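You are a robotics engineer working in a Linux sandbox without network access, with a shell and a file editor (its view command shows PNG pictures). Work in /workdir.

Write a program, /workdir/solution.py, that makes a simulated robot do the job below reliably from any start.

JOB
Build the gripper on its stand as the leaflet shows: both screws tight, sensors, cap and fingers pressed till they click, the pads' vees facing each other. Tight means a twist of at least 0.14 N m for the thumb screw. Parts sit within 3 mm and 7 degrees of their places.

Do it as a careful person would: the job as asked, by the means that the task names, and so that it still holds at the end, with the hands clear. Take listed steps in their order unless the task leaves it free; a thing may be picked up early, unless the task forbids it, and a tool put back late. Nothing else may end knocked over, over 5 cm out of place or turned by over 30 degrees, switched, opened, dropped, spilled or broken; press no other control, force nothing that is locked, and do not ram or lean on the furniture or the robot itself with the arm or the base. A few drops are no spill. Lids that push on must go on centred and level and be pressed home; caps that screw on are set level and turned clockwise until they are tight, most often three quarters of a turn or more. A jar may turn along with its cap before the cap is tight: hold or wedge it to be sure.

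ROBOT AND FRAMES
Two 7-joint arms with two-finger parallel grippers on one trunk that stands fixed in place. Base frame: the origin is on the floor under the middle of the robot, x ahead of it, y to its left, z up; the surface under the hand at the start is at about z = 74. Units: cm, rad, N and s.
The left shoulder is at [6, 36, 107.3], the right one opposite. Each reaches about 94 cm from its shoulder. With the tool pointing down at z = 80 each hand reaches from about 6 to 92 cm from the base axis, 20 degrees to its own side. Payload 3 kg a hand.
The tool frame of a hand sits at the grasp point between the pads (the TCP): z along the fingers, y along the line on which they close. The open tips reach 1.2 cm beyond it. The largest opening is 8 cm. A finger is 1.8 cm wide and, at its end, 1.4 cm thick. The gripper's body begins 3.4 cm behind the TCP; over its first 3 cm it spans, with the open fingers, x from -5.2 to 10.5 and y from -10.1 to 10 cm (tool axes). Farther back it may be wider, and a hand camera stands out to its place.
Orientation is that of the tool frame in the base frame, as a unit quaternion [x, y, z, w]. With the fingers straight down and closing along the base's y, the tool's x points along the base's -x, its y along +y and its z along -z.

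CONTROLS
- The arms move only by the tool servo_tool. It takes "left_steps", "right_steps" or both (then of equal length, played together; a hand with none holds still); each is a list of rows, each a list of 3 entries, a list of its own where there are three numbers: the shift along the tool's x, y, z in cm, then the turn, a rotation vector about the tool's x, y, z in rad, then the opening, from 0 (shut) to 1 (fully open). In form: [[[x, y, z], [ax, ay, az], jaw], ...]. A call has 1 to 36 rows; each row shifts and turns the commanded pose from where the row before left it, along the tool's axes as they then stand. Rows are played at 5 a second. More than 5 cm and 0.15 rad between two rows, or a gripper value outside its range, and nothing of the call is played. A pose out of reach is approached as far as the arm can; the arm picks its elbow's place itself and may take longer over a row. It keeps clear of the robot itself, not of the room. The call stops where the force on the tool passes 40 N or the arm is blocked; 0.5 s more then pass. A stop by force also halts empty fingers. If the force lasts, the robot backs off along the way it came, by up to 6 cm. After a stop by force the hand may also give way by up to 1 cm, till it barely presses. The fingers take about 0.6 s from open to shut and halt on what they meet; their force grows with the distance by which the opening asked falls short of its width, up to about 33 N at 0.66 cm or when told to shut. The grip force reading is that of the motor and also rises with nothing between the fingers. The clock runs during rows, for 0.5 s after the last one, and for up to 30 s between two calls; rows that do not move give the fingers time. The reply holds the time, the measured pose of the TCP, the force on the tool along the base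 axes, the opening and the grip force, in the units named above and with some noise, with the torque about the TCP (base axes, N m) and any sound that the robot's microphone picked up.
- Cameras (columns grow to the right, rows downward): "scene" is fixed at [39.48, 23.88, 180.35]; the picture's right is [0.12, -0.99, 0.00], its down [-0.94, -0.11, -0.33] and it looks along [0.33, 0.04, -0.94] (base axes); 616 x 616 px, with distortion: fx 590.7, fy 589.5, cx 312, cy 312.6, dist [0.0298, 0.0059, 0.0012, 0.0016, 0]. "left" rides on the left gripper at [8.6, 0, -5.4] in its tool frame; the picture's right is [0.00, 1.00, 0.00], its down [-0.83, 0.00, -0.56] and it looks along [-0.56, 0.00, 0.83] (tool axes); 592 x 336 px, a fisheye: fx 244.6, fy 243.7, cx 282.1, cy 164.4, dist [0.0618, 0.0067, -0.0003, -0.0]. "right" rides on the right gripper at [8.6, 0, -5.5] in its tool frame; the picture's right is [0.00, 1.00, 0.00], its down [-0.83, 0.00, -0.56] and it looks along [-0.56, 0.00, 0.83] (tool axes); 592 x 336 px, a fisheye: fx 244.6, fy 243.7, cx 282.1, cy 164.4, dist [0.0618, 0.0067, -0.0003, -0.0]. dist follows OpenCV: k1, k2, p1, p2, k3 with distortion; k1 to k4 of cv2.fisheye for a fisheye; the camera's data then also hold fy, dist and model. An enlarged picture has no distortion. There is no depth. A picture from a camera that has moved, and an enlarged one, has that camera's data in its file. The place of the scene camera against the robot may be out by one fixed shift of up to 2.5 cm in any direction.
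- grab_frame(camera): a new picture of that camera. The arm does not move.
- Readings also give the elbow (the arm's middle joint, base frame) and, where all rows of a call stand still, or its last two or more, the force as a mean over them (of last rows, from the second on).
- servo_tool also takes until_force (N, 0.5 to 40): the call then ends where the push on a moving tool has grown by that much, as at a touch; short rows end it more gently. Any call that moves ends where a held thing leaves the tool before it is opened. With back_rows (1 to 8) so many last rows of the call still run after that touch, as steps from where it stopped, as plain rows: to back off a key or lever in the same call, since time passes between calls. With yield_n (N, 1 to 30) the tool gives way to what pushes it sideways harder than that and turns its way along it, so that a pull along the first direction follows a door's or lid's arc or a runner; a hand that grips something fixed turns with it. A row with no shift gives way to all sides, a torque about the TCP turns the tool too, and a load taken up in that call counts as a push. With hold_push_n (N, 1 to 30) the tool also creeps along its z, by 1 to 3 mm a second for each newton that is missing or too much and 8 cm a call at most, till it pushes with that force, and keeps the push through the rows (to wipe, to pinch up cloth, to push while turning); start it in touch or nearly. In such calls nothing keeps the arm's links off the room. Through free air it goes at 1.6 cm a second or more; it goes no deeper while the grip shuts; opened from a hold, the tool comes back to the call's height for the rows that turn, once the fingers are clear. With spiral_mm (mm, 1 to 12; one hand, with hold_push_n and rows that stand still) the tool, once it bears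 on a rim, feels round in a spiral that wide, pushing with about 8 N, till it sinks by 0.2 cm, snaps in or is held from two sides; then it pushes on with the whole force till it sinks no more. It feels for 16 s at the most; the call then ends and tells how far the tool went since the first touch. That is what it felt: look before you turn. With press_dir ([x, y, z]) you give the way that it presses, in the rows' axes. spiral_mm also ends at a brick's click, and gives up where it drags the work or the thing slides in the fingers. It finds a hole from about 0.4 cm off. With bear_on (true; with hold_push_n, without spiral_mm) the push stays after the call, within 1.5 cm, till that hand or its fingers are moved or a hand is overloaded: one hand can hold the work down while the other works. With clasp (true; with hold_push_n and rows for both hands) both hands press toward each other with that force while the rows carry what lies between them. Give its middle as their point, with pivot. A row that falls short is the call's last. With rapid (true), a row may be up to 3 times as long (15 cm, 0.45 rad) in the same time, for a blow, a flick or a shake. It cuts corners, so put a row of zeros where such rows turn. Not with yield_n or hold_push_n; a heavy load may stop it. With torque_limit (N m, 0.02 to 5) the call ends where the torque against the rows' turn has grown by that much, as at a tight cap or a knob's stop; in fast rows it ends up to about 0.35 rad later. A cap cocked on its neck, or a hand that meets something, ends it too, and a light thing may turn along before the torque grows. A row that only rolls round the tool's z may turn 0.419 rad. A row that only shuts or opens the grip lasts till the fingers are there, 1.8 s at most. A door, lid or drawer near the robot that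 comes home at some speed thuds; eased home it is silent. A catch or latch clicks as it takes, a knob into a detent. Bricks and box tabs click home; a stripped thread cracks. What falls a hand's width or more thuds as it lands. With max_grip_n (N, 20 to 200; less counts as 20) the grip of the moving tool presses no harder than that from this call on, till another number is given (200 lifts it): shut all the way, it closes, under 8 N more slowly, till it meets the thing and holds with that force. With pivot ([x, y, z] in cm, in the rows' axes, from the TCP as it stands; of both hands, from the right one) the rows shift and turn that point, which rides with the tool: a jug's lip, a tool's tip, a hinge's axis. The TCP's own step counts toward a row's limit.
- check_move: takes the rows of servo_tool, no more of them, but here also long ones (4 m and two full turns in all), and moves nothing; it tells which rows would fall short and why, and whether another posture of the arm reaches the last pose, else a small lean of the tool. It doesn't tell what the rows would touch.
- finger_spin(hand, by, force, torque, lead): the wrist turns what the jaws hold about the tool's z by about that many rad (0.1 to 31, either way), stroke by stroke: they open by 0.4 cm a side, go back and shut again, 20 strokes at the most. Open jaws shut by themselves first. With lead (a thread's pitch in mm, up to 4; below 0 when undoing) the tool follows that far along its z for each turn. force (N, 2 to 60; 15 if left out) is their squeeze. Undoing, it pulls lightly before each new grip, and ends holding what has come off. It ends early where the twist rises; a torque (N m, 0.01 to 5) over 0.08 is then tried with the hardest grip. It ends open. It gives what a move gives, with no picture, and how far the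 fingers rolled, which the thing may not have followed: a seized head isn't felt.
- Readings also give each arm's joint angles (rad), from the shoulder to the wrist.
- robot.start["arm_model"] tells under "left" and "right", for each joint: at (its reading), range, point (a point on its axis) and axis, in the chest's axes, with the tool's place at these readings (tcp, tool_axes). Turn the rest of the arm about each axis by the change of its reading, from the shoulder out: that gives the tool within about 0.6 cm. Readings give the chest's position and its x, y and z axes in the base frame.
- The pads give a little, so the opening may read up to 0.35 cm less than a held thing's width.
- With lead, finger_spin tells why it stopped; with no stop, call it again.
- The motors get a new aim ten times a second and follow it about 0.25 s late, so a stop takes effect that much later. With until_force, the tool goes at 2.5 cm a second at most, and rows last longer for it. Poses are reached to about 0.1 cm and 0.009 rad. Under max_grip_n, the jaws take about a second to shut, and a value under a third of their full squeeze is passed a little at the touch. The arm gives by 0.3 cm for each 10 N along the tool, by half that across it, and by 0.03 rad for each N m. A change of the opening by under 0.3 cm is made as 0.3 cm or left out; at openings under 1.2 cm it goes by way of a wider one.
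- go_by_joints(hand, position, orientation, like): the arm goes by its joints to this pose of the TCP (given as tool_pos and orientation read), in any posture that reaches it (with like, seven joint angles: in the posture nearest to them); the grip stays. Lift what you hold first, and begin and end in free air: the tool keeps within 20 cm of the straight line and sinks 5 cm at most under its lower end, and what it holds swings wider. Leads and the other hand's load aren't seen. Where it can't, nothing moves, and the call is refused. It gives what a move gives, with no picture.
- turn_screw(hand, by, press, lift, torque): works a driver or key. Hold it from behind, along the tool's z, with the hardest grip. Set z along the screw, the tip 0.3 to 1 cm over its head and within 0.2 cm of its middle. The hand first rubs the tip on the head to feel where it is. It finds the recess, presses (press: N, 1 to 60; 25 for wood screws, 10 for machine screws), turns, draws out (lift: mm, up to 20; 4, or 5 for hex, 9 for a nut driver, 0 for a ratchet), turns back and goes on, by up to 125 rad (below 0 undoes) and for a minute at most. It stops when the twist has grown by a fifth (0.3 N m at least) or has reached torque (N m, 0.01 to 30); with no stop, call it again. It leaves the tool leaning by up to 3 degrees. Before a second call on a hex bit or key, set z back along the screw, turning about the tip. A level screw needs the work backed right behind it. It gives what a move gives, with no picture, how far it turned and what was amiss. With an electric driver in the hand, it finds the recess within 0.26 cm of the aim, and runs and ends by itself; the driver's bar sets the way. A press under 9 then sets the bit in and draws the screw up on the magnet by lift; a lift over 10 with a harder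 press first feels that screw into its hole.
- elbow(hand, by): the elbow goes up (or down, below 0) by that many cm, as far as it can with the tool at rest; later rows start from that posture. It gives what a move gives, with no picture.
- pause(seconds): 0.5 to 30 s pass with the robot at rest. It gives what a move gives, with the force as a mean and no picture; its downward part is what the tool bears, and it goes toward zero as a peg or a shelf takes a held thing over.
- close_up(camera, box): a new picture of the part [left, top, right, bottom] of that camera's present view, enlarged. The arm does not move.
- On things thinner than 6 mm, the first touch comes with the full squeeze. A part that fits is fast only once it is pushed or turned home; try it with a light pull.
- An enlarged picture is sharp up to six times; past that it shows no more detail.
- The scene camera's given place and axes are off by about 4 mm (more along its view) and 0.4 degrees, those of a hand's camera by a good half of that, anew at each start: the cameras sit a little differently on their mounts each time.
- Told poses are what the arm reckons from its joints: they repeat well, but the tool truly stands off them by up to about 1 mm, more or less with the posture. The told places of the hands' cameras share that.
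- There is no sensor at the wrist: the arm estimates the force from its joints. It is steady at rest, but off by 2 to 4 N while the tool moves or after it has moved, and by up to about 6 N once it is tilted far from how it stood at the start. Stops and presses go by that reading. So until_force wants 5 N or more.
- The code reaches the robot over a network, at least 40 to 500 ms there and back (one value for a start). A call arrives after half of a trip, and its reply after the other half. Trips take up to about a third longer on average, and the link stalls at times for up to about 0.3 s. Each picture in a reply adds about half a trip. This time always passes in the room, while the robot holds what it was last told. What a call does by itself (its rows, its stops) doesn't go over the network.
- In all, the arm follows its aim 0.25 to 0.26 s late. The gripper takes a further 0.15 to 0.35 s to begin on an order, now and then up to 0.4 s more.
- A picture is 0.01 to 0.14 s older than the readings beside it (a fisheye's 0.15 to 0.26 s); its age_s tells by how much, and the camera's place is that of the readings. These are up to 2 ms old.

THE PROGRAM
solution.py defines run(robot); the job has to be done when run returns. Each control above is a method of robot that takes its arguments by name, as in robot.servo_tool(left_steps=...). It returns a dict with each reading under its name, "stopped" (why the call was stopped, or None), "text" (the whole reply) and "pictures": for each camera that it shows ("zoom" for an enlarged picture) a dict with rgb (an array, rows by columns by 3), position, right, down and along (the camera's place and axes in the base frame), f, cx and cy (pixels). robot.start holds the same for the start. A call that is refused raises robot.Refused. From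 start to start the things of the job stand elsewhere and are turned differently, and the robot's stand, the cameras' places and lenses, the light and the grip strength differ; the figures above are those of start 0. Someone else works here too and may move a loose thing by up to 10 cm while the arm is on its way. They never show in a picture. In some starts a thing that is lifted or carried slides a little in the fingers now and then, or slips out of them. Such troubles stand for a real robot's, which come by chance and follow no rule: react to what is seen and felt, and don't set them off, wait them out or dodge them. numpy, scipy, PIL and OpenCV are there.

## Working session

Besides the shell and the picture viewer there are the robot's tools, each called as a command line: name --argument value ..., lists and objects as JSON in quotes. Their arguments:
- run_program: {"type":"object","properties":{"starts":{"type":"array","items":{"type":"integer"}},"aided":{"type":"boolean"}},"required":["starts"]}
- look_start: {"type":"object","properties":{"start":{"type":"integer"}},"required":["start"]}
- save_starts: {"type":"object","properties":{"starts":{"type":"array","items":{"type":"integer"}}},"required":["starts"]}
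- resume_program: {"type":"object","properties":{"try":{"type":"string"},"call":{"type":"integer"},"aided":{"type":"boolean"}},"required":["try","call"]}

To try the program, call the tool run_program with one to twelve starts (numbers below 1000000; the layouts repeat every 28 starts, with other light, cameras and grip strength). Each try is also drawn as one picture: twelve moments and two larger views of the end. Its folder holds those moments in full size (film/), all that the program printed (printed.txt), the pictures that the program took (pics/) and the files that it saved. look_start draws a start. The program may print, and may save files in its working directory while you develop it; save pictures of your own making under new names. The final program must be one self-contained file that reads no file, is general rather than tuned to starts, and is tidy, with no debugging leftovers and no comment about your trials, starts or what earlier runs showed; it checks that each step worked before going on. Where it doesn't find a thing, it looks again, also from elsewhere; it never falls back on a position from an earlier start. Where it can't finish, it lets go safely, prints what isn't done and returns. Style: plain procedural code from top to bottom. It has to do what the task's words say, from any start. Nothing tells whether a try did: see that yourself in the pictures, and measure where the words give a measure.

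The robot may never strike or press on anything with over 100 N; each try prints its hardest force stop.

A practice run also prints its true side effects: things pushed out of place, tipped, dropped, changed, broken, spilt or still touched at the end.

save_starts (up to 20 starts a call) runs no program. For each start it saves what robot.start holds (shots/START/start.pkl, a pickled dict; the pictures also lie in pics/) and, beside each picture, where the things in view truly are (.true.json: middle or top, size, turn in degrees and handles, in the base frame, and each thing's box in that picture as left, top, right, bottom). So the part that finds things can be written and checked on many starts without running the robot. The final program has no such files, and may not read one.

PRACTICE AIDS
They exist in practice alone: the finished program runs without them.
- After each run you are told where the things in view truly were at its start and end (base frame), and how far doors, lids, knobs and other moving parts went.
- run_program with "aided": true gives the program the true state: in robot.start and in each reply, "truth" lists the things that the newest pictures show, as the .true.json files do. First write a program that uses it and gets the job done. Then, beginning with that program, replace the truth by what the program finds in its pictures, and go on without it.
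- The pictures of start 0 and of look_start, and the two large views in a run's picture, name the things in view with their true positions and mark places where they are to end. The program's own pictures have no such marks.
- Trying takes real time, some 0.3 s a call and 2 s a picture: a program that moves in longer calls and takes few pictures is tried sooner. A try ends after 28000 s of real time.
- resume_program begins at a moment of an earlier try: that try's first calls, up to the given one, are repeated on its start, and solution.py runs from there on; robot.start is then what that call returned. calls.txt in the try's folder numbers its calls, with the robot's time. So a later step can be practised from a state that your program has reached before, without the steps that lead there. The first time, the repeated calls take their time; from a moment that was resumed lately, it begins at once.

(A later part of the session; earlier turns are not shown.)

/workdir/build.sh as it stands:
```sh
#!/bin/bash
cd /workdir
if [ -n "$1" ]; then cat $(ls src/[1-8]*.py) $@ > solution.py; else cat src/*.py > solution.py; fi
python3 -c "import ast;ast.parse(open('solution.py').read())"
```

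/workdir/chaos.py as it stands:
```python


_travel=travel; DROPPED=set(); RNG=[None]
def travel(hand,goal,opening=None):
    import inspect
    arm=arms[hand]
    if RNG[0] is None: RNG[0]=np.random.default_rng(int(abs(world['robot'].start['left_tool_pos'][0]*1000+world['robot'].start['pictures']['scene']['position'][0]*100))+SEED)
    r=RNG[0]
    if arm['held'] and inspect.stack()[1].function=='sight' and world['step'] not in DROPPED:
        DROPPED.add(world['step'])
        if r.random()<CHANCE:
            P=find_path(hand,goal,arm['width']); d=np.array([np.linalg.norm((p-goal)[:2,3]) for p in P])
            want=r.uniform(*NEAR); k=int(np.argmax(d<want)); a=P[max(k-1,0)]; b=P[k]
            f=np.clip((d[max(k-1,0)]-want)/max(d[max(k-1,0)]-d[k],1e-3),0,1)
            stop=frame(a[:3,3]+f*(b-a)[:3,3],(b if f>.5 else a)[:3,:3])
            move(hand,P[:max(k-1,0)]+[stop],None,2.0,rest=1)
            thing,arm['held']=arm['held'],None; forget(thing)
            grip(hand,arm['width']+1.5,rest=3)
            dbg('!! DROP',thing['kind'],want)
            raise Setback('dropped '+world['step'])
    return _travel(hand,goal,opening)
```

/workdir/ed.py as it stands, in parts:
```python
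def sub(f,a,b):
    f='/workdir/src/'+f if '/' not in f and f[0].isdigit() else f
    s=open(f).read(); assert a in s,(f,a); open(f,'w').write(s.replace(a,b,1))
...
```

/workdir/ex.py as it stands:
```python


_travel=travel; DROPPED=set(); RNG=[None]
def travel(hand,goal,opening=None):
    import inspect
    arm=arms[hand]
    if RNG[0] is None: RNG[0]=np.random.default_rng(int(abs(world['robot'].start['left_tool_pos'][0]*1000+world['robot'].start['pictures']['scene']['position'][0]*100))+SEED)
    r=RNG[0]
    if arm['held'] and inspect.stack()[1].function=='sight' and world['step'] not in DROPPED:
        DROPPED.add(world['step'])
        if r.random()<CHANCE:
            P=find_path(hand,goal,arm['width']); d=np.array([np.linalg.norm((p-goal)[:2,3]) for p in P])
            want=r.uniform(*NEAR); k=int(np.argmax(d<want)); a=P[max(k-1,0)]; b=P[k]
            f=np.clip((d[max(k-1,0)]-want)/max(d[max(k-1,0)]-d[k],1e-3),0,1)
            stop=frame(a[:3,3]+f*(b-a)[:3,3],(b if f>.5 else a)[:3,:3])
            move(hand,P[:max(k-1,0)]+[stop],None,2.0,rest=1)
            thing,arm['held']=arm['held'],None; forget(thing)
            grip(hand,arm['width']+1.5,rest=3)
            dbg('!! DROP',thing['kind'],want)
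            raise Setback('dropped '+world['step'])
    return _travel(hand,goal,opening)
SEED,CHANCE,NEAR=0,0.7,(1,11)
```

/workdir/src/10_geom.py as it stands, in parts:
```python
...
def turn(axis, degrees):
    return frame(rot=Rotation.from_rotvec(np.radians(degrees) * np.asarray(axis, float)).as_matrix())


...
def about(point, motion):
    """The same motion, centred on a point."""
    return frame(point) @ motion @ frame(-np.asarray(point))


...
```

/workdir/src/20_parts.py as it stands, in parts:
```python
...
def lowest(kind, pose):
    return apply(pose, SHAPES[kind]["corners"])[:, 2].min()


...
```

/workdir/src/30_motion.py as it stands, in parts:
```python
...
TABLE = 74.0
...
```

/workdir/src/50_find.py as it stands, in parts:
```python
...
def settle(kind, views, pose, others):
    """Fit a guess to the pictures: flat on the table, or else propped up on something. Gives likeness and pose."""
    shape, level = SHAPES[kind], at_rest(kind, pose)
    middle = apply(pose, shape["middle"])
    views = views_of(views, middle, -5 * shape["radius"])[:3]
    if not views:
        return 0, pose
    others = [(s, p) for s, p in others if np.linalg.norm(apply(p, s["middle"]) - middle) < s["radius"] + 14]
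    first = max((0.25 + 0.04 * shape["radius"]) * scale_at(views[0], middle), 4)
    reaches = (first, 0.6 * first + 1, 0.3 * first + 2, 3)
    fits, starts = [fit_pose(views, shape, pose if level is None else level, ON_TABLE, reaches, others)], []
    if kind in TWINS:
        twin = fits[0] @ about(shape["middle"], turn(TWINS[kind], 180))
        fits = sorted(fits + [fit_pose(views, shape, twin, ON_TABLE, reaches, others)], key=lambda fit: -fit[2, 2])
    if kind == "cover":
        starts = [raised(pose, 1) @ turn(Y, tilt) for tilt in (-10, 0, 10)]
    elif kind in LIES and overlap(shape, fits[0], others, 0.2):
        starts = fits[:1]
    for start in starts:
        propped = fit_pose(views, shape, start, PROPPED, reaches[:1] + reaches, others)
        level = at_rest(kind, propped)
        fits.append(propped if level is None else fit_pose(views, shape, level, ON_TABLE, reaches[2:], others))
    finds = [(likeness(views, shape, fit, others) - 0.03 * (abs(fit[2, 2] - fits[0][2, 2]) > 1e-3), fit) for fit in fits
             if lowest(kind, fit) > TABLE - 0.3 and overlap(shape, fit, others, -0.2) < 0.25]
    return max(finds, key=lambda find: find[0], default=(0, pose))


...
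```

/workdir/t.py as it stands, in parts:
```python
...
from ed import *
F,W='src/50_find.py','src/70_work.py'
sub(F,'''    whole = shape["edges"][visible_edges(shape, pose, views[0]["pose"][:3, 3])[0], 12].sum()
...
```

```bash
cd /workdir; cat /tmp/b.py; cat perch.py; cat off.py; ls runs/033_start17 | head -50; tail -30 runs/033_start17/log.txt
```

```text
exec(open('off.py').read())
f=sorted(glob.glob('runs/033_start17/k_perch*'))[:2]; V=[kload(x)[1] for x in f]; K=kload(f[0])[0]
S=pickle.load(open(sorted(glob.glob('runs/033_start17/state_*'))[0],'rb')); world['area']=S['area']; world['front']=S['area'][0][0]-.5
m=K['pose'][:2]; b=discover('bush',V,(m-16,m+16),1,9,True)[0]; print(middle_of(b),b['pose'][:3,2])
t=time.time(); P=possible_picks('bush',b['pose'],obstacles([b])); print(time.time()-t,len(P))
for p in P[:5]: print(p['cost'],p['hand'],p['hold']['name'],p['hold']['width'],(p['pose']@p['hold']['grasp'])[:3,1:].T)
p=plan_moving(b,obstacles([b]),things_of('piston')[0]['pose']@STEPS['bush'][2]); print(time.time()-t,p and (p['hold']['name'],p['rest'][:3,2:].T))
exec(open('off.py').read())
import os,re
# perch.py run_dir:call ...
ims=[]
for a in sys.argv[1:]:
    d,c=a.split(':'); F=sorted(glob.glob('runs/%s/k_*_%03d_*.pkl'%(d,int(c)))); F=[f for f in F if 'perch' in f] or [f for f in F if 'round' in f]
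    V=[]
    for f in F:
        K,v=kload(f); V.append(v)
    for f in sorted(glob.glob('runs/%s/state_*'%d))[:1]: S=pickle.load(open(f,'rb')); world['area']=S['area']
    m=np.array(K['pose'][:2]); t=time.time()
    for kind in missing():
        R=search(kind,V,(m-16,m+16),LIES[kind],True); T=true_of(K,kind,np.r_[m,80])
        print(a,kind,'%.0fs'%(time.time()-t),'true',T and (T['centre'],T['tilt']),[(round(float(s),2),apply(p,SHAPES[kind]['middle']).round(1),round(angle_between(p[:3,2],Z))) for s,p in R[:3]],flush=True)
        ims+=[draw(v,[(SHAPES[kind],p) for s,p in R[:1]],1,others_than()) for v in V]
tile(ims,4,400)
import glob,pickle,json,sys,time
dbg=show=err=keep=dump=lambda *a,**k:None
exec(''.join(open(f).read() for f in sorted(glob.glob('src/[1-8]*.py'))))
from PIL import Image

for h,a in arms.items(): a['shoulder']=np.array([6,36*SIDE[h],107.3])
np.set_printoptions(precision=2,suppress=True,linewidth=170)
def draw(view,items,scale=1,others=()):
    im=np.ascontiguousarray(view['rgb'].clip(0,255).astype(np.uint8))
    if scale!=1: im=cv2.resize(im,None,fx=scale,fy=scale,interpolation=cv2.INTER_CUBIC)
    for shape,pose in items:
        idx,o=visible_edges(shape,pose,view['pose'][:3,3],[i for i in items if i[1] is not pose]+list(others))
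        for p,oo in zip(project(view,apply(pose,shape['edges'][idx,:3])),o):
            p=(p+.5)*scale-.5
            if abs(p).max()<5000: cv2.circle(im,(int(p[0]*16),int(p[1]*16)),12,(0,255,255) if oo else (255,0,255),-1,cv2.LINE_AA,4)
    return im
def tile(ims,cols,s,out='pics/m0.png'):
    W=Image.new('RGB',(s*cols,s*((len(ims)+cols-1)//cols)))
    for i,im in enumerate(ims):
        W.paste(Image.fromarray(im.clip(0,255).astype(np.uint8)).resize((s,s),Image.LANCZOS),(s*(i%cols),s*(i//cols)))
    W.save(out)
def revive(v):
    v=dict(v); v['rgb']=v['rgb'].astype(np.float32); v['tone']=cv2.GaussianBlur(np.sqrt(v['rgb']+4)*16,(0,0),0.9); v.setdefault('hand',[]); return v
def truth(n): return json.load(open('shots/%d/pics/000_scene.true.json'%n))['things']
def load(path):
    S=pickle.load(open(path,'rb')); world['things']=[]
    world['built']={}
    for k,p,l,b in S['things']:
        t=add_thing(k,p,l)
        if b or k=='stand': world['built'][b or k]=t
    world['area']=S['area']; world['front']=S['area'][0][0]-.5
    for h in arms: arms[h].update(S['arms'][h])
def kload(path):
    K=pickle.load(open(path,'rb')); v=dict(K['view']); v['rgb']=cv2.imdecode(v.pop('jpg'),1); v=revive(v)
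    v['hand']=[(hand_shape(round(K['width'],1),False),K['tool_pose'])]
    world['things']=[]; world['built']={}; world['step']=K['step']
    for k,p,l in K['things']: add_thing(k,p,l)
    return K,v
def true_of(K,kind,m):
    C=[t for t in K['truth'] if t['name'].split()[-1].replace('plate','cover')==kind]
    return min(C,key=lambda t:np.linalg.norm(t['centre']-m)) if C else None
calls.txt
film
film.png
k_hand_074_6.pkl
k_hand_102_12.pkl
k_perch_149_18.pkl
k_round_066_4.pkl
k_round_066_5.pkl
k_round_093_10.pkl
k_round_093_11.pkl
k_round_131_17.pkl
k_round_131_18.pkl
k_round_155_21.pkl
k_round_155_22.pkl
k_round_161_23.pkl
k_round_161_24.pkl
k_round_167_25.pkl
k_round_167_26.pkl
k_round_173_27.pkl
k_round_173_28.pkl
k_seat_079_7.pkl
k_seat_107_13.pkl
log.txt
pics
printed.txt
solution.py
state_029_survey.pkl
state_079_housing.pkl
state_107_piston.pkl
v001.jpg
v002.jpg
v003.jpg
v004.jpg
v005.jpg
v006.jpg
v007.jpg
v008.jpg
v009.jpg
v010.jpg
v011.jpg
v012.jpg
v013.jpg
v014.jpg
v015.jpg
v016.jpg
v017.jpg
v018.jpg
v019.jpg
v020.jpg
v021.jpg
102:13 in hand [-0. -.09 0. ] ray 0 -.60 (.35 .35) TRUE ([-.05 .06 -0. ] 1)
102:13 refit housing [ .03 .1 -.01] .35 .76 368
103:14 entry [-.06 -.03 4.29]
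104:14 down [ .06 -.03 .07] [-2.4 2. 2.6] []
107:14 refit housing [ .03 -.02 0. ] -.21 .78 417
107:14 refit piston [ .04 -.05 -0. ] .02 .84 40
107:14 confirm piston .68 0 [ .04 -.04 -0. ] TRUE ([ .05 -.14 .03] 0)
107:15 >> moving the bush left (bush 0 .70 y 0 -7) [79.7 35. ]
109:15 look bush (.97 .97) [-.01 .05 -.04] TRUE ([ .04 -.12 .01] 0)
111:16 at part [ .03 -.02 -.04] False
112:16 width 2.28 2.36
117:16 >> bush left (bush 0 .70 y 0 0)
119:16 look bush (.85 .85) [.08 .05 .02] TRUE ([ .02 -.05 -.02] 0)
121:17 at part [-.01 -.01 .01] False
122:17 width 2.25 2.36
125:17 !! DROP bush 3.55
125:17 !! SETBACK dropped bush [77.59 18.64 86.04]
131:19 refit bush [-.02 -.04 0. ] -.00 .97 47
131:19 refit bush [-.02 -.11 0. ] .00 .64 46
131:19 in seat? (-.00 -.03) TRUE ([-.3 3.5 1.62] 141)
149:21 missing []
149:21 !! SETBACK the bush cannot be taken [76.92 15.29 94.56]
155:23 missing []
155:23 !! SETBACK the bush cannot be taken [76.77 15.51 94.58]
161:25 missing []
161:25 !! SETBACK the bush cannot be taken [76.61 15.67 94.57]
167:27 missing []
167:27 !! SETBACK the bush cannot be taken [76.43 15.82 94.61]
173:29 missing []
173:29 !! SETBACK the bush cannot be taken [76.34 15.93 94.54]
```

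```bash
cd /workdir; cat pk.py; python3 pk.py 2 500 033:17:19,20
```

```text
import sys
from PIL import Image,ImageDraw
# pk.py cols size run:start:n,n ...
cols,s=int(sys.argv[1]),int(sys.argv[2]); F=[]
for a in sys.argv[3:]:
    r,st,ns=a.split(':'); F+=[('%s/%s'%(st,n),'/workdir/runs/%s_start%s/v%03d.jpg'%(r,st,int(n))) for n in ns.split(',')]
W=Image.new('RGB',(s*cols,s*((len(F)+cols-1)//cols)))
for i,(t,f) in enumerate(F):
    im=Image.open(f).resize((s,s),Image.LANCZOS); ImageDraw.Draw(im).text((3,3),t,fill=(255,255,0)); W.paste(im,(s*(i%cols),s*(i//cols)))
W.save('/workdir/pics/m0.png')
```

View /workdir/pics/m0.png

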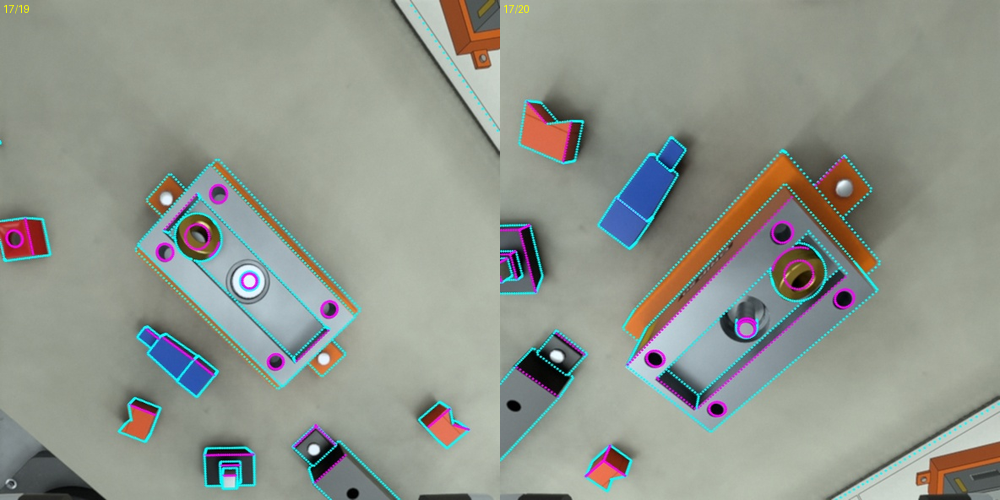

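```bash
cd /workdir; cat > /tmp/e.py <<'EOF'
import sys; sys.path.insert(0,'/workdir'); from ed import *
sub('50_find.py','''        starts = fits[:1]
''','''        axes = (X, Y, -X, -Y) if lowest(kind, pose) > TABLE + 1 else ()
        starts = fits[:1] + [about(middle, turn(axis, 30)) @ fits[0] for axis in axes]
''')
EOF
cat ed.py; python3 /tmp/e.py; python3 /tmp/b.py
```

```text
def sub(f,a,b):
    f='/workdir/src/'+f if '/' not in f and f[0].isdigit() else f
    s=open(f).read(); assert a in s,(f,a); open(f,'w').write(s.replace(a,b,1))
def redef(f,name,new):
    """replace a top-level function"""
    import re
    f='/workdir/src/'+f.split('/')[-1]
    s=open(f).read(); m=re.search(r'^def %s\(.*?(?=^\S|\Z)'%name,s[:],re.S|re.M); assert m,name
    a=m.start(); m2=re.search(r'\n\n\n(?=\S)',s[a:]); b=a+m2.start()+1 if m2 else len(s)
    open(f,'w').write(s[:a]+new.strip('\n')+'\n'+s[b:] if new.strip() else s[:a]+s[b+2:])
[76.84 18.6  81.45] [ 0.59 -0.01  0.81]
10.995478868484497 436
5.184940799495277 left ('bush', 0.5, np.float64(0.0), np.int64(1)) 2.278575207344557 [[ 0.    1.   -0.  ]
 [-0.   -0.   -1.  ]
 [76.46 18.6  83.23]]
5.184940799495277 left ('bush', 0.5, np.float64(0.0), np.int64(1)) 2.278575207344557 [[-0.   -1.    0.  ]
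 [-0.   -0.   -1.  ]
 [76.46 18.6  83.23]]
5.397997094659687 left ('bush', 0.5, np.float64(0.0), np.int64(1)) 2.214769312616624 [[-0.21  0.98 -0.  ]
 [-0.   -0.   -1.  ]
 [76.48 18.51 83.23]]
5.39799709465969 left ('bush', 0.5, np.float64(0.0), np.int64(1)) 2.2147693126166232 [[ 0.21 -0.98  0.  ]
 [-0.   -0.   -1.  ]
 [76.48 18.51 83.23]]
5.433305883877738 left ('bush', 0.5, np.float64(0.0), np.int64(1)) 2.2427964316946003 [[-0.21 -0.98  0.  ]
 [-0.   -0.   -1.  ]
 [76.48 18.68 83.23]]
24.326741695404053 (('bush', 0.5, np.float64(0.0), np.int64(1)), array([[ 0. ,  0. ,  1. ],
       [79.7, 35. , 74. ]]))
```

```bash
cd /workdir; (cat chaos.py; echo "SEED,CHANCE,NEAR=0,0.7,(1,11)") > ex.py; ./build.sh ex_common.py ex.py; cat res.py
```

```text
import sys,glob,re,os
# summary of runs: setbacks per start
for d in sorted(glob.glob('/workdir/runs/%s_*'%sys.argv[1]),key=lambda d:int(d.split('start')[1])):
    L=open(d+'/log.txt').read().split('\n') if os.path.exists(d+'/log.txt') else []
    last=''; out=[]
    for l in L:
        if '>>' in l: last=l.split('>> ')[1].split(' (')[0]
        if '!!' in l: out.append('%s<%s> %s'%(l.split()[0],last,l.split('SETBACK ')[1][:70]))
    print(os.path.basename(d),'spirals',sum(' spiral' in l for l in L),'|',open(d+'/printed.txt').read().strip().split('\n')[-1][:100])
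    for o in out[:int(sys.argv[2]) if len(sys.argv)>2 else 6]: print('    ',o)
```

run_program --starts '[0,3,6,10,17,21]' --aided true

```text
start 0: the program ran to its end; ended at 2426 s after 799 calls; force stops 2, the hardest at 40 N; side effects: gripper pad on the floor; picture: runs/034_start0/film.png
truly, at the start (base frame, cm): gripper housing middle [81.6, 56.0, 76.4], turned -125.0 degrees; steel piston middle [78.2, 12.5, 75.8], turned 32.0 degrees; brass bush middle [71.6, 36.9, 74.5], turned -73.0 degrees; red wedge middle [81.0, 19.4, 74.6], turned 98.0 degrees; base jaw middle [74.3, 6.9, 75.6], turned -61.0 degrees; orange vee pad middle [59.2, -7.1, 74.9], turned 48.0 degrees; base jaw middle [81.9, -2.9, 75.6], turned 73.0 degrees; orange vee pad middle [55.9, -13.7, 74.9], turned -59.0 degrees; cover plate middle [65.5, 51.6, 74.2], turned -71.0 degrees; blue finger middle [60.1, 13.1, 74.9], turned -140.0 degrees; blue finger middle [73.3, -14.1, 74.9], turned -70.0 degrees; thumb screw middle [80.4, 38.2, 74.7], turned 122.0 degrees; yellow sensor middle [57.5, 27.2, 74.6], turned 30.0 degrees; thumb screw middle [64.5, 18.2, 74.8], turned -64.0 degrees; yellow sensor middle [80.4, 6.8, 74.6], turned 68.0 degrees; grease cap middle [66.7, -11.0, 77.0], turned -90.0 degrees
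truly, at the end (base frame, cm): gripper housing middle [72.0, 25.0, 79.4], turned 89.0 degrees; steel piston middle [72.0, 25.0, 79.8], turned -147.0 degrees; brass bush middle [72.0, 25.0, 79.9], turned 73.0 degrees; red wedge middle [72.0, 25.0, 81.0], turned -91.0 degrees; base jaw middle [72.0, 22.2, 82.0], turned -91.0 degrees; orange vee pad middle [25.7, 94.8, 1.0], turned -20.0 degrees; base jaw middle [72.0, 27.9, 82.0], turned 89.0 degrees; orange vee pad middle [72.0, 22.5, 87.9], turned -91.0 degrees; cover plate middle [72.0, 25.0, 82.0], turned -91.0 degrees; blue finger middle [72.0, 27.8, 85.4], turned 179.0 degrees; blue finger middle [72.0, 22.2, 85.4], turned -1.0 degrees; thumb screw middle [74.0, 20.8, 83.0], turned 175.0 degrees; yellow sensor middle [74.1, 29.2, 82.2], turned 131.0 degrees; thumb screw middle [70.0, 29.2, 83.0], turned -18.0 degrees; yellow sensor middle [69.9, 20.8, 82.2], turned -132.0 degrees; grease cap middle [72.0, 25.0, 82.7], turned 116.0 degrees
Setback: dropped housing
Setback: dropped bush
Setback: the fingers did not get hold of the bush
Setback: dropped wedge
Setback: dropped second jaw
Setback: dropped first screw
Setback: the fingers did not get hold of the screw
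Setback: dropped cap
Setback: dropped first sensor
Setback: dropped second sensor
Setback: dropped first finger
Setback: dropped second finger
Setback: dropped second pad
Setback: no pad is to be seen
Setback: no pad is to be seen
Setback: no pad is to be seen
Setback: no pad is to be seen
Setback: no pad is to be seen
Not finished (no pad is to be seen). Still to be mounted: second pad.

start 3: the program ran to its end; ended at 1943 s after 648 calls; force stops 1, the hardest at 40 N; side effects: none; picture: runs/034_start3/film.png
truly, at the start (base frame, cm): gripper housing middle [58.5, 19.0, 76.4], turned 82.0 degrees; steel piston middle [67.7, 23.9, 75.8], turned -62.0 degrees; brass bush middle [74.2, 24.9, 74.5], turned -154.0 degrees; red wedge middle [67.1, 28.4, 74.6], turned 5.0 degrees; base jaw middle [74.1, -26.9, 75.6], turned 104.0 degrees; orange vee pad middle [63.5, 1.5, 74.9], turned -154.0 degrees; base jaw middle [74.1, -5.2, 75.6], turned 58.0 degrees; orange vee pad middle [57.1, -29.1, 74.9], turned -22.0 degrees; cover plate middle [71.4, 45.5, 75.4], turned -72.0 degrees; blue finger middle [81.1, 18.0, 74.9], turned 99.0 degrees; blue finger middle [86.7, -22.7, 74.9], turned -54.0 degrees; thumb screw middle [81.0, -7.4, 74.8], turned -150.0 degrees; yellow sensor middle [68.2, -34.4, 74.6], turned 5.0 degrees; thumb screw middle [61.8, -24.0, 74.8], turned -57.0 degrees; yellow sensor middle [60.2, 8.4, 74.6], turned 124.0 degrees; grease cap middle [66.7, -26.0, 77.0], turned -90.0 degrees
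truly, at the end (base frame, cm): gripper housing middle [72.0, 10.0, 79.4], turned -91.0 degrees; steel piston middle [72.0, 10.1, 79.8], turned -78.0 degrees; brass bush middle [72.0, 10.0, 79.9], turned -86.0 degrees; red wedge middle [72.0, 10.1, 81.0], turned -91.0 degrees; base jaw middle [72.0, 7.2, 82.0], turned -91.0 degrees; orange vee pad middle [63.5, 1.5, 74.9], turned -154.0 degrees; base jaw middle [72.1, 13.2, 82.0], turned 89.0 degrees; orange vee pad middle [57.1, -29.1, 74.9], turned -22.0 degrees; cover plate middle [72.0, 10.0, 82.0], turned -91.0 degrees; blue finger middle [77.6, 14.6, 74.9], turned -164.0 degrees; blue finger middle [72.0, 7.2, 85.4], turned 90.0 degrees; thumb screw middle [74.0, 5.8, 83.0], turned 44.0 degrees; yellow sensor middle [69.9, 5.9, 82.2], turned 167.0 degrees; thumb screw middle [70.0, 14.3, 83.0], turned -123.0 degrees; yellow sensor middle [74.1, 14.2, 82.2], turned 84.0 degrees; grease cap middle [72.0, 10.0, 82.7], turned 45.0 degrees
Setback: dropped housing
Setback: the piston slipped out of the fingers
Setback: dropped piston
Setback: dropped bush
Setback: the bush slipped out of the fingers
Setback: dropped first jaw
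Setback: dropped second jaw
Setback: dropped cover
Setback: dropped second screw
Setback: the screw slipped out of the fingers
Setback: dropped cap
Setback: dropped first finger
Setback: the finger slipped out of the fingers
Setback: the finger cannot be taken
Setback: the finger cannot be taken
Setback: the finger cannot be taken
Setback: the finger cannot be taken
Setback: the finger cannot be taken
Not finished (the finger cannot be taken). Still to be mounted: second finger, first pad, second pad.

start 6: the program ran to its end; ended at 1105 s after 425 calls; force stops 0; side effects: gripper screw on the floor; picture: runs/034_start6/film.png
truly, at the start (base frame, cm): gripper housing middle [84.7, 36.8, 76.4], turned 94.0 degrees; steel piston middle [65.2, -1.9, 75.8], turned 74.0 degrees; brass bush middle [60.2, 1.6, 74.5], turned 59.0 degrees; red wedge middle [55.8, 5.6, 74.6], turned 87.0 degrees; base jaw middle [67.7, 21.3, 75.6], turned -32.0 degrees; orange vee pad middle [80.9, 7.5, 74.9], turned -87.0 degrees; base jaw middle [77.5, -5.2, 75.6], turned -167.0 degrees; orange vee pad middle [81.3, -10.4, 74.9], turned -112.0 degrees; cover plate middle [60.8, 41.6, 74.2], turned -118.0 degrees; blue finger middle [67.1, 13.8, 74.9], turned -121.0 degrees; blue finger middle [60.9, -23.7, 74.9], turned 77.0 degrees; thumb screw middle [69.7, -13.0, 74.8], turned -109.0 degrees; yellow sensor middle [78.4, -16.0, 74.6], turned 154.0 degrees; thumb screw middle [80.3, -27.0, 74.8], turned -101.0 degrees; yellow sensor middle [72.2, -21.8, 74.6], turned -129.0 degrees; grease cap middle [66.7, -31.0, 77.0], turned -90.0 degrees
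truly, at the end (base frame, cm): gripper housing middle [72.0, 5.0, 79.4], turned -91.0 degrees; steel piston middle [72.1, 5.0, 79.8], turned -56.0 degrees; brass bush middle [72.1, 5.0, 79.9], turned 65.0 degrees; red wedge middle [72.1, 5.0, 81.0], turned 89.0 degrees; base jaw middle [72.1, 7.9, 82.0], turned 89.0 degrees; orange vee pad middle [79.6, 20.0, 74.9], turned -151.0 degrees; base jaw middle [72.0, 2.1, 82.0], turned -91.0 degrees; orange vee pad middle [81.3, -10.4, 74.9], turned -112.0 degrees; cover plate middle [72.1, 5.0, 82.0], turned 89.0 degrees; blue finger middle [66.5, 14.8, 74.9], turned -83.0 degrees; blue finger middle [60.9, -23.7, 74.9], turned 77.0 degrees; thumb screw middle [74.0, 0.8, 83.0], turned 152.0 degrees; yellow sensor middle [78.4, -16.0, 74.6], turned 154.0 degrees; thumb screw middle [105.1, 83.6, 0.8], turned 78.0 degrees; yellow sensor middle [72.2, -21.8, 74.6], turned -129.0 degrees; grease cap middle [66.7, -31.0, 77.0], turned -90.0 degrees
Setback: the housing slipped out of the fingers
Setback: dropped piston
Setback: the fingers did not get hold of the piston
Setback: dropped bush
Setback: dropped first jaw
Setback: dropped second jaw
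Setback: dropped first screw
Setback: dropped second screw
Setback: the screw is not where it was
Setback: the screw is not where it was
Setback: the screw is not where it was
Setback: the screw is not where it was
Setback: the screw is not where it was
Not finished (the screw is not where it was). Still to be mounted: second screw, cap, first sensor, second sensor, first finger, second finger, first pad, second pad.

start 10: the program ran to its end; ended at 1328 s after 401 calls; force stops 1, the hardest at 40 N; side effects: gripper jaw on the floor; picture: runs/034_start10/film.png
truly, at the start (base frame, cm): gripper housing middle [72.0, 25.1, 76.4], turned -103.0 degrees; steel piston middle [73.2, 14.0, 75.8], turned 42.0 degrees; brass bush middle [84.7, 26.2, 74.5], turned 126.0 degrees; red wedge middle [68.0, 14.8, 74.6], turned 54.0 degrees; base jaw middle [66.7, 3.5, 75.6], turned -46.0 degrees; orange vee pad middle [65.8, -2.3, 74.9], turned -162.0 degrees; base jaw middle [78.8, -14.7, 75.6], turned 144.0 degrees; orange vee pad middle [64.6, -7.2, 74.9], turned -117.0 degrees; cover plate middle [87.0, 40.8, 74.2], turned -128.0 degrees; blue finger middle [63.1, -21.3, 74.9], turned -158.0 degrees; blue finger middle [63.9, -33.6, 74.9], turned 38.0 degrees; thumb screw middle [84.3, -31.8, 74.8], turned -68.0 degrees; yellow sensor middle [61.5, 9.2, 74.6], turned -137.0 degrees; thumb screw middle [60.7, -5.5, 74.7], turned 81.0 degrees; yellow sensor middle [80.7, -21.8, 74.6], turned -112.0 degrees; grease cap middle [71.7, -31.0, 77.0], turned -90.0 degrees
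truly, at the end (base frame, cm): gripper housing middle [77.0, 5.0, 79.4], turned 90.0 degrees; steel piston middle [77.0, 5.0, 79.8], turned -51.0 degrees; brass bush middle [77.0, 5.0, 79.9], turned 20.0 degrees; red wedge middle [77.0, 5.0, 81.0], turned 90.0 degrees; base jaw middle [77.0, 4.0, 1.2], turned -164.0 degrees; orange vee pad middle [65.8, -2.3, 74.9], turned -162.0 degrees; base jaw middle [77.0, 2.0, 82.0], turned -90.0 degrees; orange vee pad middle [64.6, -7.2, 74.9], turned -117.0 degrees; cover plate middle [87.0, 40.8, 74.2], turned -128.0 degrees; blue finger middle [63.1, -21.3, 74.9], turned -158.0 degrees; blue finger middle [63.9, -33.6, 74.9], turned 38.0 degrees; thumb screw middle [84.3, -31.8, 74.8], turned -68.0 degrees; yellow sensor middle [62.3, 13.3, 74.6], turned -114.0 degrees; thumb screw middle [60.7, -5.5, 74.7], turned 81.0 degrees; yellow sensor middle [80.7, -21.8, 74.6], turned -112.0 degrees; grease cap middle [71.7, -31.0, 77.0], turned -90.0 degrees
Setback: dropped housing
Setback: the bush slipped out of the fingers
Setback: dropped wedge
Setback: dropped first jaw
Setback: the jaw slipped out of the fingers
Setback: dropped second jaw
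Setback: the jaw is not where it was
Setback: no jaw is to be seen
Setback: no jaw is to be seen
Setback: no jaw is to be seen
Setback: no jaw is to be seen
Setback: no jaw is to be seen
Not finished (no jaw is to be seen). Still to be mounted: second jaw, cover, first screw, second screw, cap, first sensor, second sensor, first finger, second finger, first pad, second pad.

start 17: the program ran to its end; ended at 852 s after 329 calls; force stops 0; side effects: none; picture: runs/034_start17/film.png
truly, at the start (base frame, cm): gripper housing middle [82.5, 31.1, 76.4], turned -80.0 degrees; steel piston middle [61.3, 18.3, 75.8], turned -2.0 degrees; brass bush middle [70.0, 21.8, 74.5], turned -31.0 degrees; red wedge middle [67.9, 28.1, 74.6], turned -38.0 degrees; base jaw middle [66.2, 6.3, 75.6], turned 136.0 degrees; orange vee pad middle [64.3, 13.7, 74.9], turned -68.0 degrees; base jaw middle [86.1, -22.9, 75.6], turned 11.0 degrees; orange vee pad middle [83.2, 0.9, 74.9], turned -139.0 degrees; cover plate middle [65.3, 44.5, 74.2], turned -78.0 degrees; blue finger middle [69.5, 15.0, 74.9], turned 96.0 degrees; blue finger middle [77.5, -14.0, 74.9], turned 81.0 degrees; thumb screw middle [81.6, -11.1, 74.7], turned 157.0 degrees; yellow sensor middle [61.7, -6.6, 74.6], turned -178.0 degrees; thumb screw middle [84.8, 8.2, 74.7], turned 117.0 degrees; yellow sensor middle [61.1, -21.1, 74.6], turned -4.0 degrees; grease cap middle [71.7, -21.0, 77.0], turned -90.0 degrees
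truly, at the end (base frame, cm): gripper housing middle [77.0, 15.0, 79.4], turned -90.0 degrees; steel piston middle [77.0, 14.9, 79.8], turned 179.0 degrees; brass bush middle [77.8, 18.7, 81.6], turned -90.0 degrees; red wedge middle [67.9, 28.1, 74.6], turned -38.0 degrees; base jaw middle [66.2, 6.3, 75.6], turned 136.0 degrees; orange vee pad middle [64.3, 13.7, 74.9], turned -68.0 degrees; base jaw middle [86.1, -22.9, 75.6], turned 11.0 degrees; orange vee pad middle [79.6, -2.4, 74.9], turned 179.0 degrees; cover plate middle [65.3, 44.5, 74.2], turned -78.0 degrees; blue finger middle [69.5, 15.0, 74.9], turned 96.0 degrees; blue finger middle [77.5, -14.0, 74.9], turned 81.0 degrees; thumb screw middle [81.6, -11.1, 74.7], turned 157.0 degrees; yellow sensor middle [61.7, -6.6, 74.6], turned -178.0 degrees; thumb screw middle [71.2, 35.0, 74.8], turned -167.0 degrees; yellow sensor middle [61.1, -21.1, 74.6], turned -4.0 degrees; grease cap middle [71.7, -21.0, 77.0], turned -90.0 degrees
Setback: dropped housing
Setback: dropped piston
Setback: dropped bush
Setback: the fingers did not get hold of the bush
Setback: the fingers did not get hold of the bush
Setback: the fingers did not get hold of the bush
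Setback: no bush is to be seen
Setback: no bush is to be seen
Setback: no bush is to be seen
Setback: no bush is to be seen
Setback: no bush is to be seen
Not finished (no bush is to be seen). Still to be mounted: bush, wedge, first jaw, second jaw, cover, first screw, second screw, cap, first sensor, second sensor, first finger, second finger, first pad, second pad.

start 21: the program ran to its end; ended at 578 s after 156 calls; force stops 0; side effects: none; picture: runs/034_start21/film.png
truly, at the start (base frame, cm): gripper housing middle [73.3, 24.5, 76.4], turned 83.0 degrees; steel piston middle [56.8, 23.9, 75.8], turned -62.0 degrees; brass bush middle [57.9, 37.2, 74.5], turned -52.0 degrees; red wedge middle [61.6, 28.4, 74.6], turned 86.0 degrees; base jaw middle [61.0, 17.1, 75.6], turned 172.0 degrees; orange vee pad middle [63.2, -3.4, 74.9], turned -156.0 degrees; base jaw middle [74.4, -30.6, 75.6], turned 10.0 degrees; orange vee pad middle [73.6, -20.3, 74.9], turned 120.0 degrees; cover plate middle [83.6, 39.8, 74.2], turned -60.0 degrees; blue finger middle [73.9, 14.7, 74.9], turned -76.0 degrees; blue finger middle [64.3, 10.6, 74.9], turned 72.0 degrees; thumb screw middle [78.8, -25.8, 74.7], turned -19.0 degrees; yellow sensor middle [81.4, -4.5, 74.6], turned -37.0 degrees; thumb screw middle [68.5, -37.3, 74.7], turned -128.0 degrees; yellow sensor middle [87.8, -21.2, 74.6], turned -75.0 degrees; grease cap middle [66.7, -31.0, 77.0], turned -90.0 degrees
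truly, at the end (base frame, cm): gripper housing middle [71.5, 17.3, 77.3], turned -35.0 degrees; steel piston middle [56.8, 23.9, 75.8], turned -62.0 degrees; brass bush middle [57.9, 37.2, 74.5], turned -52.0 degrees; red wedge middle [61.6, 28.4, 74.6], turned 86.0 degrees; base jaw middle [61.0, 17.1, 75.6], turned 172.0 degrees; orange vee pad middle [63.2, -3.4, 74.9], turned -156.0 degrees; base jaw middle [74.4, -30.6, 75.6], turned 10.0 degrees; orange vee pad middle [73.6, -20.3, 74.9], turned 120.0 degrees; cover plate middle [83.6, 39.8, 74.2], turned -60.0 degrees; blue finger middle [77.9, 17.7, 74.9], turned -125.0 degrees; blue finger middle [64.3, 10.6, 74.9], turned 72.0 degrees; thumb screw middle [78.8, -25.8, 74.7], turned -19.0 degrees; yellow sensor middle [81.4, -4.5, 74.6], turned -37.0 degrees; thumb screw middle [68.5, -37.3, 74.7], turned -128.0 degrees; yellow sensor middle [87.8, -21.2, 74.6], turned -75.0 degrees; grease cap middle [66.7, -31.0, 77.0], turned -90.0 degrees
Setback: dropped housing
Setback: the housing slipped out of the fingers
Setback: the housing is not where it was
Setback: the housing is not where it was
Setback: the housing is not where it was
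Setback: the housing is not where it was
Setback: the housing is not where it was
Not finished (the housing is not where it was). Still to be mounted: housing, piston, bush, wedge, first jaw, second jaw, cover, first screw, second screw, cap, first sensor, second sensor, first finger, second finger, first pad, second pad.
```

```bash
cd /workdir; for s in 0 6 10; do echo == $s; grep -n "DROP" runs/034_start$s/log.txt | tail -1; n=$(grep -n "DROP" runs/034_start$s/log.txt | tail -1 | cut -d: -f1); sed -n "$((n-4)),$((n+14))p" runs/034_start$s/log.txt | cut -c1-170; done
```

```text
== 0
403:637:105 !! DROP pad 4.37
631:104 look pad (.94 .94) [ .01 .1 -.04] TRUE ([-.04 .01 .06] 0)
633:105 at part [.03 .01 .07] False
634:105 width 2.18 2.20
637:105 ** servo_tool ['heard: thud, thud, thud, thud'] 
637:105 !! DROP pad 4.37
637:105 !! SETBACK dropped second pad [67.57 28.62 93.97]
643:107 refit pad [-.08 .22 -0. ] -.32 .33 107
643:107 refit pad [-.09 -.34 -0. ] -.05 .10 107
643:107 refit pad [-.08 .35 -0. ] -.07 .29 106
643:107 refit pad [.31 .03 .01] -.31 .27 59
643:107 refit pad [-0. -.33 0. ] -.03 -.03 59
643:107 refit pad [.33 .06 .01] -.13 .27 60
643:107 in seat? (.00 .00) TRUE ([ .1 -5.08 .07] 0)
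661:109 refit pad [-.09 -.21 -0. ] .18 .32 90
661:109 refit pad [-.09 -.23 0. ] .43 .33 90
661:109 refit pad [-.06 .54 0. ] .07 .34 87
661:109 refit pad [-.08 .03 -0. ] .38 .10 112
661:109 refit pad [-.03 -.32 -0. ] -.11 .01 112
661:109 refit pad [.09 .5 0. ] -.19 .18 112
== 6
206:345:59 !! DROP screw 6.46
340:59 at part [ .01 -0. .02] False
341:59 width 1.65 1.82
342:59 sighting .12 [ 1.97 -.01 1.39]
345:59 ** servo_tool ['heard: thud, thud'] 
345:59 !! DROP screw 6.46
345:59 !! SETBACK dropped second screw [67.21 3.85 94.01]
346:59 ** servo_tool ['heard: thud, thud, thud'] 
351:61 missing []
351:61 >> screw left (screw 0 3.35 y 0 73)
354:61 look screw (.11 .14) [-.64 1.77 0. ] TRUE ([7.01 7.17 8.22] 0)
354:62 !! SETBACK the screw is not where it was [67.45 -6.26 80.13]
360:64 in seat? () TRUE ([ 3.78 -8.59 -.03] 0)
373:64 missing []
373:64 >> screw right (screw 0 3.35 y 0 60)
375:64 look screw (-.01 .07) [-.37 -1.34 0. ] TRUE ([ 22.58 -11.84 8.22] 0)
375:65 !! SETBACK the screw is not where it was [51.67 10.81 79.81]
382:67 in seat? () TRUE ([ 3.78 -8.59 -.03] 0)
395:67 missing []
395:67 >> moving the screw left (screw 0 2.00 y 0 159) [78.74 33.34]
== 10
124:224:37 !! DROP jaw 7.32
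218:36 look jaw (.72 .72) [ .05 .07 -.06] TRUE ([-.07 -.05 .03] 0)
220:37 at part [ .03 -.03 .06] False
221:37 width .95 1.00
224:37 ** servo_tool ['heard: thud'] 
224:37 !! DROP jaw 7.32
224:37 !! SETBACK dropped second jaw [72.45 2.2 89.88]
225:37 ** servo_tool ['heard: thud, thud'] 
230:37 gone sensor .00
230:39 refit jaw [.06 .19 0. ] .03 .35 204
230:39 refit jaw [ .06 -.21 0. ] -.01 .32 204
230:39 refit jaw [ .06 .19 -0. ] -.01 .35 204
230:39 refit jaw [ .1 -.03 0. ] -.17 .26 172
230:39 refit jaw [ .08 -.37 0. ] .30 .22 172
230:39 refit jaw [.08 .24 0. ] -.04 .22 173
230:39 in seat? (.00 .00) TRUE ([ .02 -5.9 -.02] 0)
245:40 missing []
245:40 >> moving the jaw right (jaw 0 2.80 y 0 106) [ 79.7 -10.07]
247:40 look jaw (.05 .14) [-.61 -.38 -2.71] TRUE ([ 5.11 10.02 6.78] 0)
247:41 !! SETBACK the jaw is not where it was [ 72.67 -10.33 82.3 ]
```

```bash
cd /workdir; for s in 3 17 21; do echo == $s;  n=$(grep -n "DROP" runs/034_start$s/log.txt | tail -1 | cut -d: -f1); sed -n "$((n)),\$p" runs/034_start$s/log.txt | grep -v refit | cut -c1-150 | head -42; done
```

```text
== 3
560:91 !! DROP finger 8.63
560:91 !! SETBACK dropped first finger [74.24 .26 95.96]
566:93 in seat? (.00 .00) TRUE ([ 9.09 10.81 -10.39] 94)
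579:93 missing []
579:93 >> finger right (finger 0 3.80 y 0 79)
582:93 look finger (.87 .87) [.07 .04 .02] TRUE ([ .05 -.02 -.05] 94)
584:94 at part [-.08 .07 0. ] False
585:94 width 1.69 1.75
586:94 sighting .11 [.43 0. 2.16]
589:94 in hand [-.02 -.03 -.08] ray 0 1.16 (.38 .38) TRUE ([-.19 -.01 .05] 1)
591:95 entry [-.03 .04 1.64]
592:95 down [.02 .01 .55] [1.8 .9 .5] ['row 5 (right hand): FORCE']
593:95 pushing [.04 .04 .53] [-.9 -.3 7.2]
598:95 confirm finger .82 .10 [.01 .07 0. ] TRUE ([.08 .17 .22] 0)
598:96 centre [ 0. .11 -0. ] TRUE ([.07 .1 .22] 0) ([.03 .09 .07] 0)
601:96 centred [-.7 -1.2 2.6] 1.66
605:96 confirm finger .82 .10 [-.01 .01 0. ] TRUE ([-0. .07 .22] 0)
605:97 centre [ 0. .01 -0. ] TRUE ([0. .07 .22] 0) ([.06 .06 .07] 0)
607:97 confirm finger .81 .10 [-.02 -.06 -0. ] TRUE ([-.17 -.01 .22] 0)
609:98 ** servo_tool ['heard: snap'] 
609:98 press [ .16 -.07 .08] [-5.4 1. 21. ] ['heard: snap']
610:98 >> finger left (finger 0 3.80 y 0 73)
612:98 look finger (.90 .90) [-.06 .12 .05] TRUE ([-.07 -.05 -.01] 94)
614:99 at part [ .02 .07 -.01] False
615:99 width 1.66 1.75
616:99 sighting .11 [ .64 -0. 2.1 ]
617:99 ** servo_tool ['heard: thud'] row 13 (left hand): the held thing left the tool; the commanded pose is now the measured one
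617:99 !! SETBACK the finger slipped out of the fingers [79.79 18.1 90.08]
623:101 missing []
623:101 !! SETBACK the finger cannot be taken [79.58 18.26 94.51]
629:103 missing []
629:103 !! SETBACK the finger cannot be taken [79.36 18.39 94.48]
635:105 missing []
635:105 !! SETBACK the finger cannot be taken [79.18 18.47 94.51]
641:107 missing []
641:107 !! SETBACK the finger cannot be taken [79.01 18.59 94.52]
647:109 missing []
647:109 !! SETBACK the finger cannot be taken [78.87 18.62 94.51]
== 17
124:17 !! DROP bush 3.55
124:17 !! SETBACK dropped bush [77.31 18.67 86.01]
130:19 in seat? (-.02 -.05) TRUE ([-.77 3.46 1.7 ] 90)
148:21 missing []
148:21 >> moving the bush left (bush 1.20 -.50 1) [79.6 35. ]
150:21 look bush (.77 .77) [-.15 -.06 -.2 ] TRUE ([ .21 -.02 -.18] 90)
152:22 at part [.01 0. .03] False
153:22 width 2.76 2.44
153:22 !! SETBACK the fingers did not get hold of the bush [76.41 19.11 83.07]
159:24 missing []
159:24 >> moving the bush left (bush 0 .70 y 0 100) [79.35 34.57]
161:24 look bush (.72 .72) [-.08 -.08 -.15] TRUE ([ .18 -.07 -.15] 90)
163:25 at part [-.02 -.08 -.1 ] False
164:25 width 2.78 2.37
164:25 !! SETBACK the fingers did not get hold of the bush [76.3 19.25 82.78]
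170:27 missing []
170:27 >> moving the bush left (bush 0 .70 y 0 -102) [79.35 34.57]
172:27 look bush (.90 .90) [ .03 .02 -.26] TRUE ([ .04 -.09 .08] 90)
172:28 >> moving the bush left (bush .80 -.50 1) [79.6 35. ]
174:28 look bush (.76 .76) [-.18 -.09 .26] TRUE ([ .22 -0. -.18] 90)
176:29 at part [ .01 -.03 -.01] False
177:29 width .00 2.22
177:29 !! SETBACK the fingers did not get hold of the bush [76.29 18.77 83.69]
183:29 gone bush .01
183:31 in seat? (-.01 -.02) TRUE ([.73 3.56 1.7 ] 90)
201:33 in seat? (-.03 -.07) TRUE ([.73 3.56 1.7 ] 90)
203:34 in seat? () TRUE ([.73 3.56 1.7 ] 90)
207:36 in seat? () TRUE ([.73 3.56 1.7 ] 90)
207:36 missing ['bush']
207:36 !! SETBACK no bush is to be seen [75.21 48.7 94.4 ]
213:38 in seat? () TRUE ([.73 3.56 1.7 ] 90)
231:40 in seat? (-.02 -.09) TRUE ([.73 3.56 1.7 ] 90)
233:41 in seat? () TRUE ([.73 3.56 1.7 ] 90)
237:43 in seat? () TRUE ([.73 3.56 1.7 ] 90)
237:43 missing ['bush']
237:43 !! SETBACK no bush is to be seen [75.33 48.62 94.37]
243:45 in seat? () TRUE ([.73 3.56 1.7 ] 90)
261:47 in seat? (-.02 -.09) TRUE ([.73 3.56 1.7 ] 90)
263:48 in seat? () TRUE ([.73 3.56 1.7 ] 90)
267:50 in seat? () TRUE ([.73 3.56 1.7 ] 90)
267:50 missing ['bush']
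267:50 !! SETBACK no bush is to be seen [75.48 48.64 94.47]
== 21
37:2 !! DROP housing 4.18
37:2 !! SETBACK dropped housing [72.22 9.14 86.13]
43:2 gone finger .00
56:4 missing []
56:4 >> moving the housing left (housing 1.20 .00 1) [69.6 20.1]
59:4 look housing (.80 .80) [ .04 .17 -0. ] TRUE ([ .04 -.09 .05] 23)
61:5 at part [ .1 .03 -.01] False
62:5 width 2.09 4.06
63:5 ** servo_tool [] row 2 (left hand): the held thing left the tool; the commanded pose is now the measured one
63:5 !! SETBACK the housing slipped out of the fingers [71.93 18.19 82.34]
70:5 gone finger .23
83:7 gone housing .34
83:7 missing []
83:7 >> moving the housing left (housing 0 2.40 z 0 160) [71.68 23.7 ]
86:7 look housing (.27 .27) [-.11 .07 -.01] TRUE ([-.11 -.69 .51] 21)
86:8 !! SETBACK the housing is not where it was [73.75 16.79 83.25]
92:10 missing []
92:10 >> moving the housing left (housing 0 2.40 z 180 160) [67.2 22.5]
94:10 look housing (.32 .32) [.33 .53 .27] TRUE ([.15 .2 .19] 21)
94:11 !! SETBACK the housing is not where it was [73.06 15.35 83.26]
100:13 in seat? (.00 .00) TRUE ([-.35 12.24 -2.12] 21)
117:15 missing []
117:15 >> moving the housing left (housing 0 2.40 z 0 144) [71.68 23.7 ]
120:15 look housing (.06 .33) [ 1.65 -1.3 -2. ] TRUE ([ 3.45 29.18 -.05] 21)
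120:16 !! SETBACK the housing is not where it was [66.91 -9.68 86.1 ]
126:18 missing []
126:18 >> moving the housing left (housing 0 2.40 y 0 -141) [70.8 24.58]
128:18 look housing (.01 .38) [-.79 -3.61 -.01] TRUE ([23.07 28.36 .91] 21)
128:19 !! SETBACK the housing is not where it was [ 49.31 -11.36 81.32]
135:21 in seat? () TRUE ([-.35 12.24 -2.12] 21)
152:23 missing []
152:23 >> moving the housing right (housing 0 2.40 z 180 156) [69.6 20.1]
155:23 look housing (.20 .27) [ 1.68 1.74 -3.77] TRUE ([-.75 -.5 .5 ] 21)
155:24 !! SETBACK the housing is not where it was [67.94 16.56 87.15]
```

```bash
cd /workdir; python3 pk.py 3 430 034:3:99,100,101 034:21:2,3,4 034:21:5,6,7
```

```text
(no output)
```

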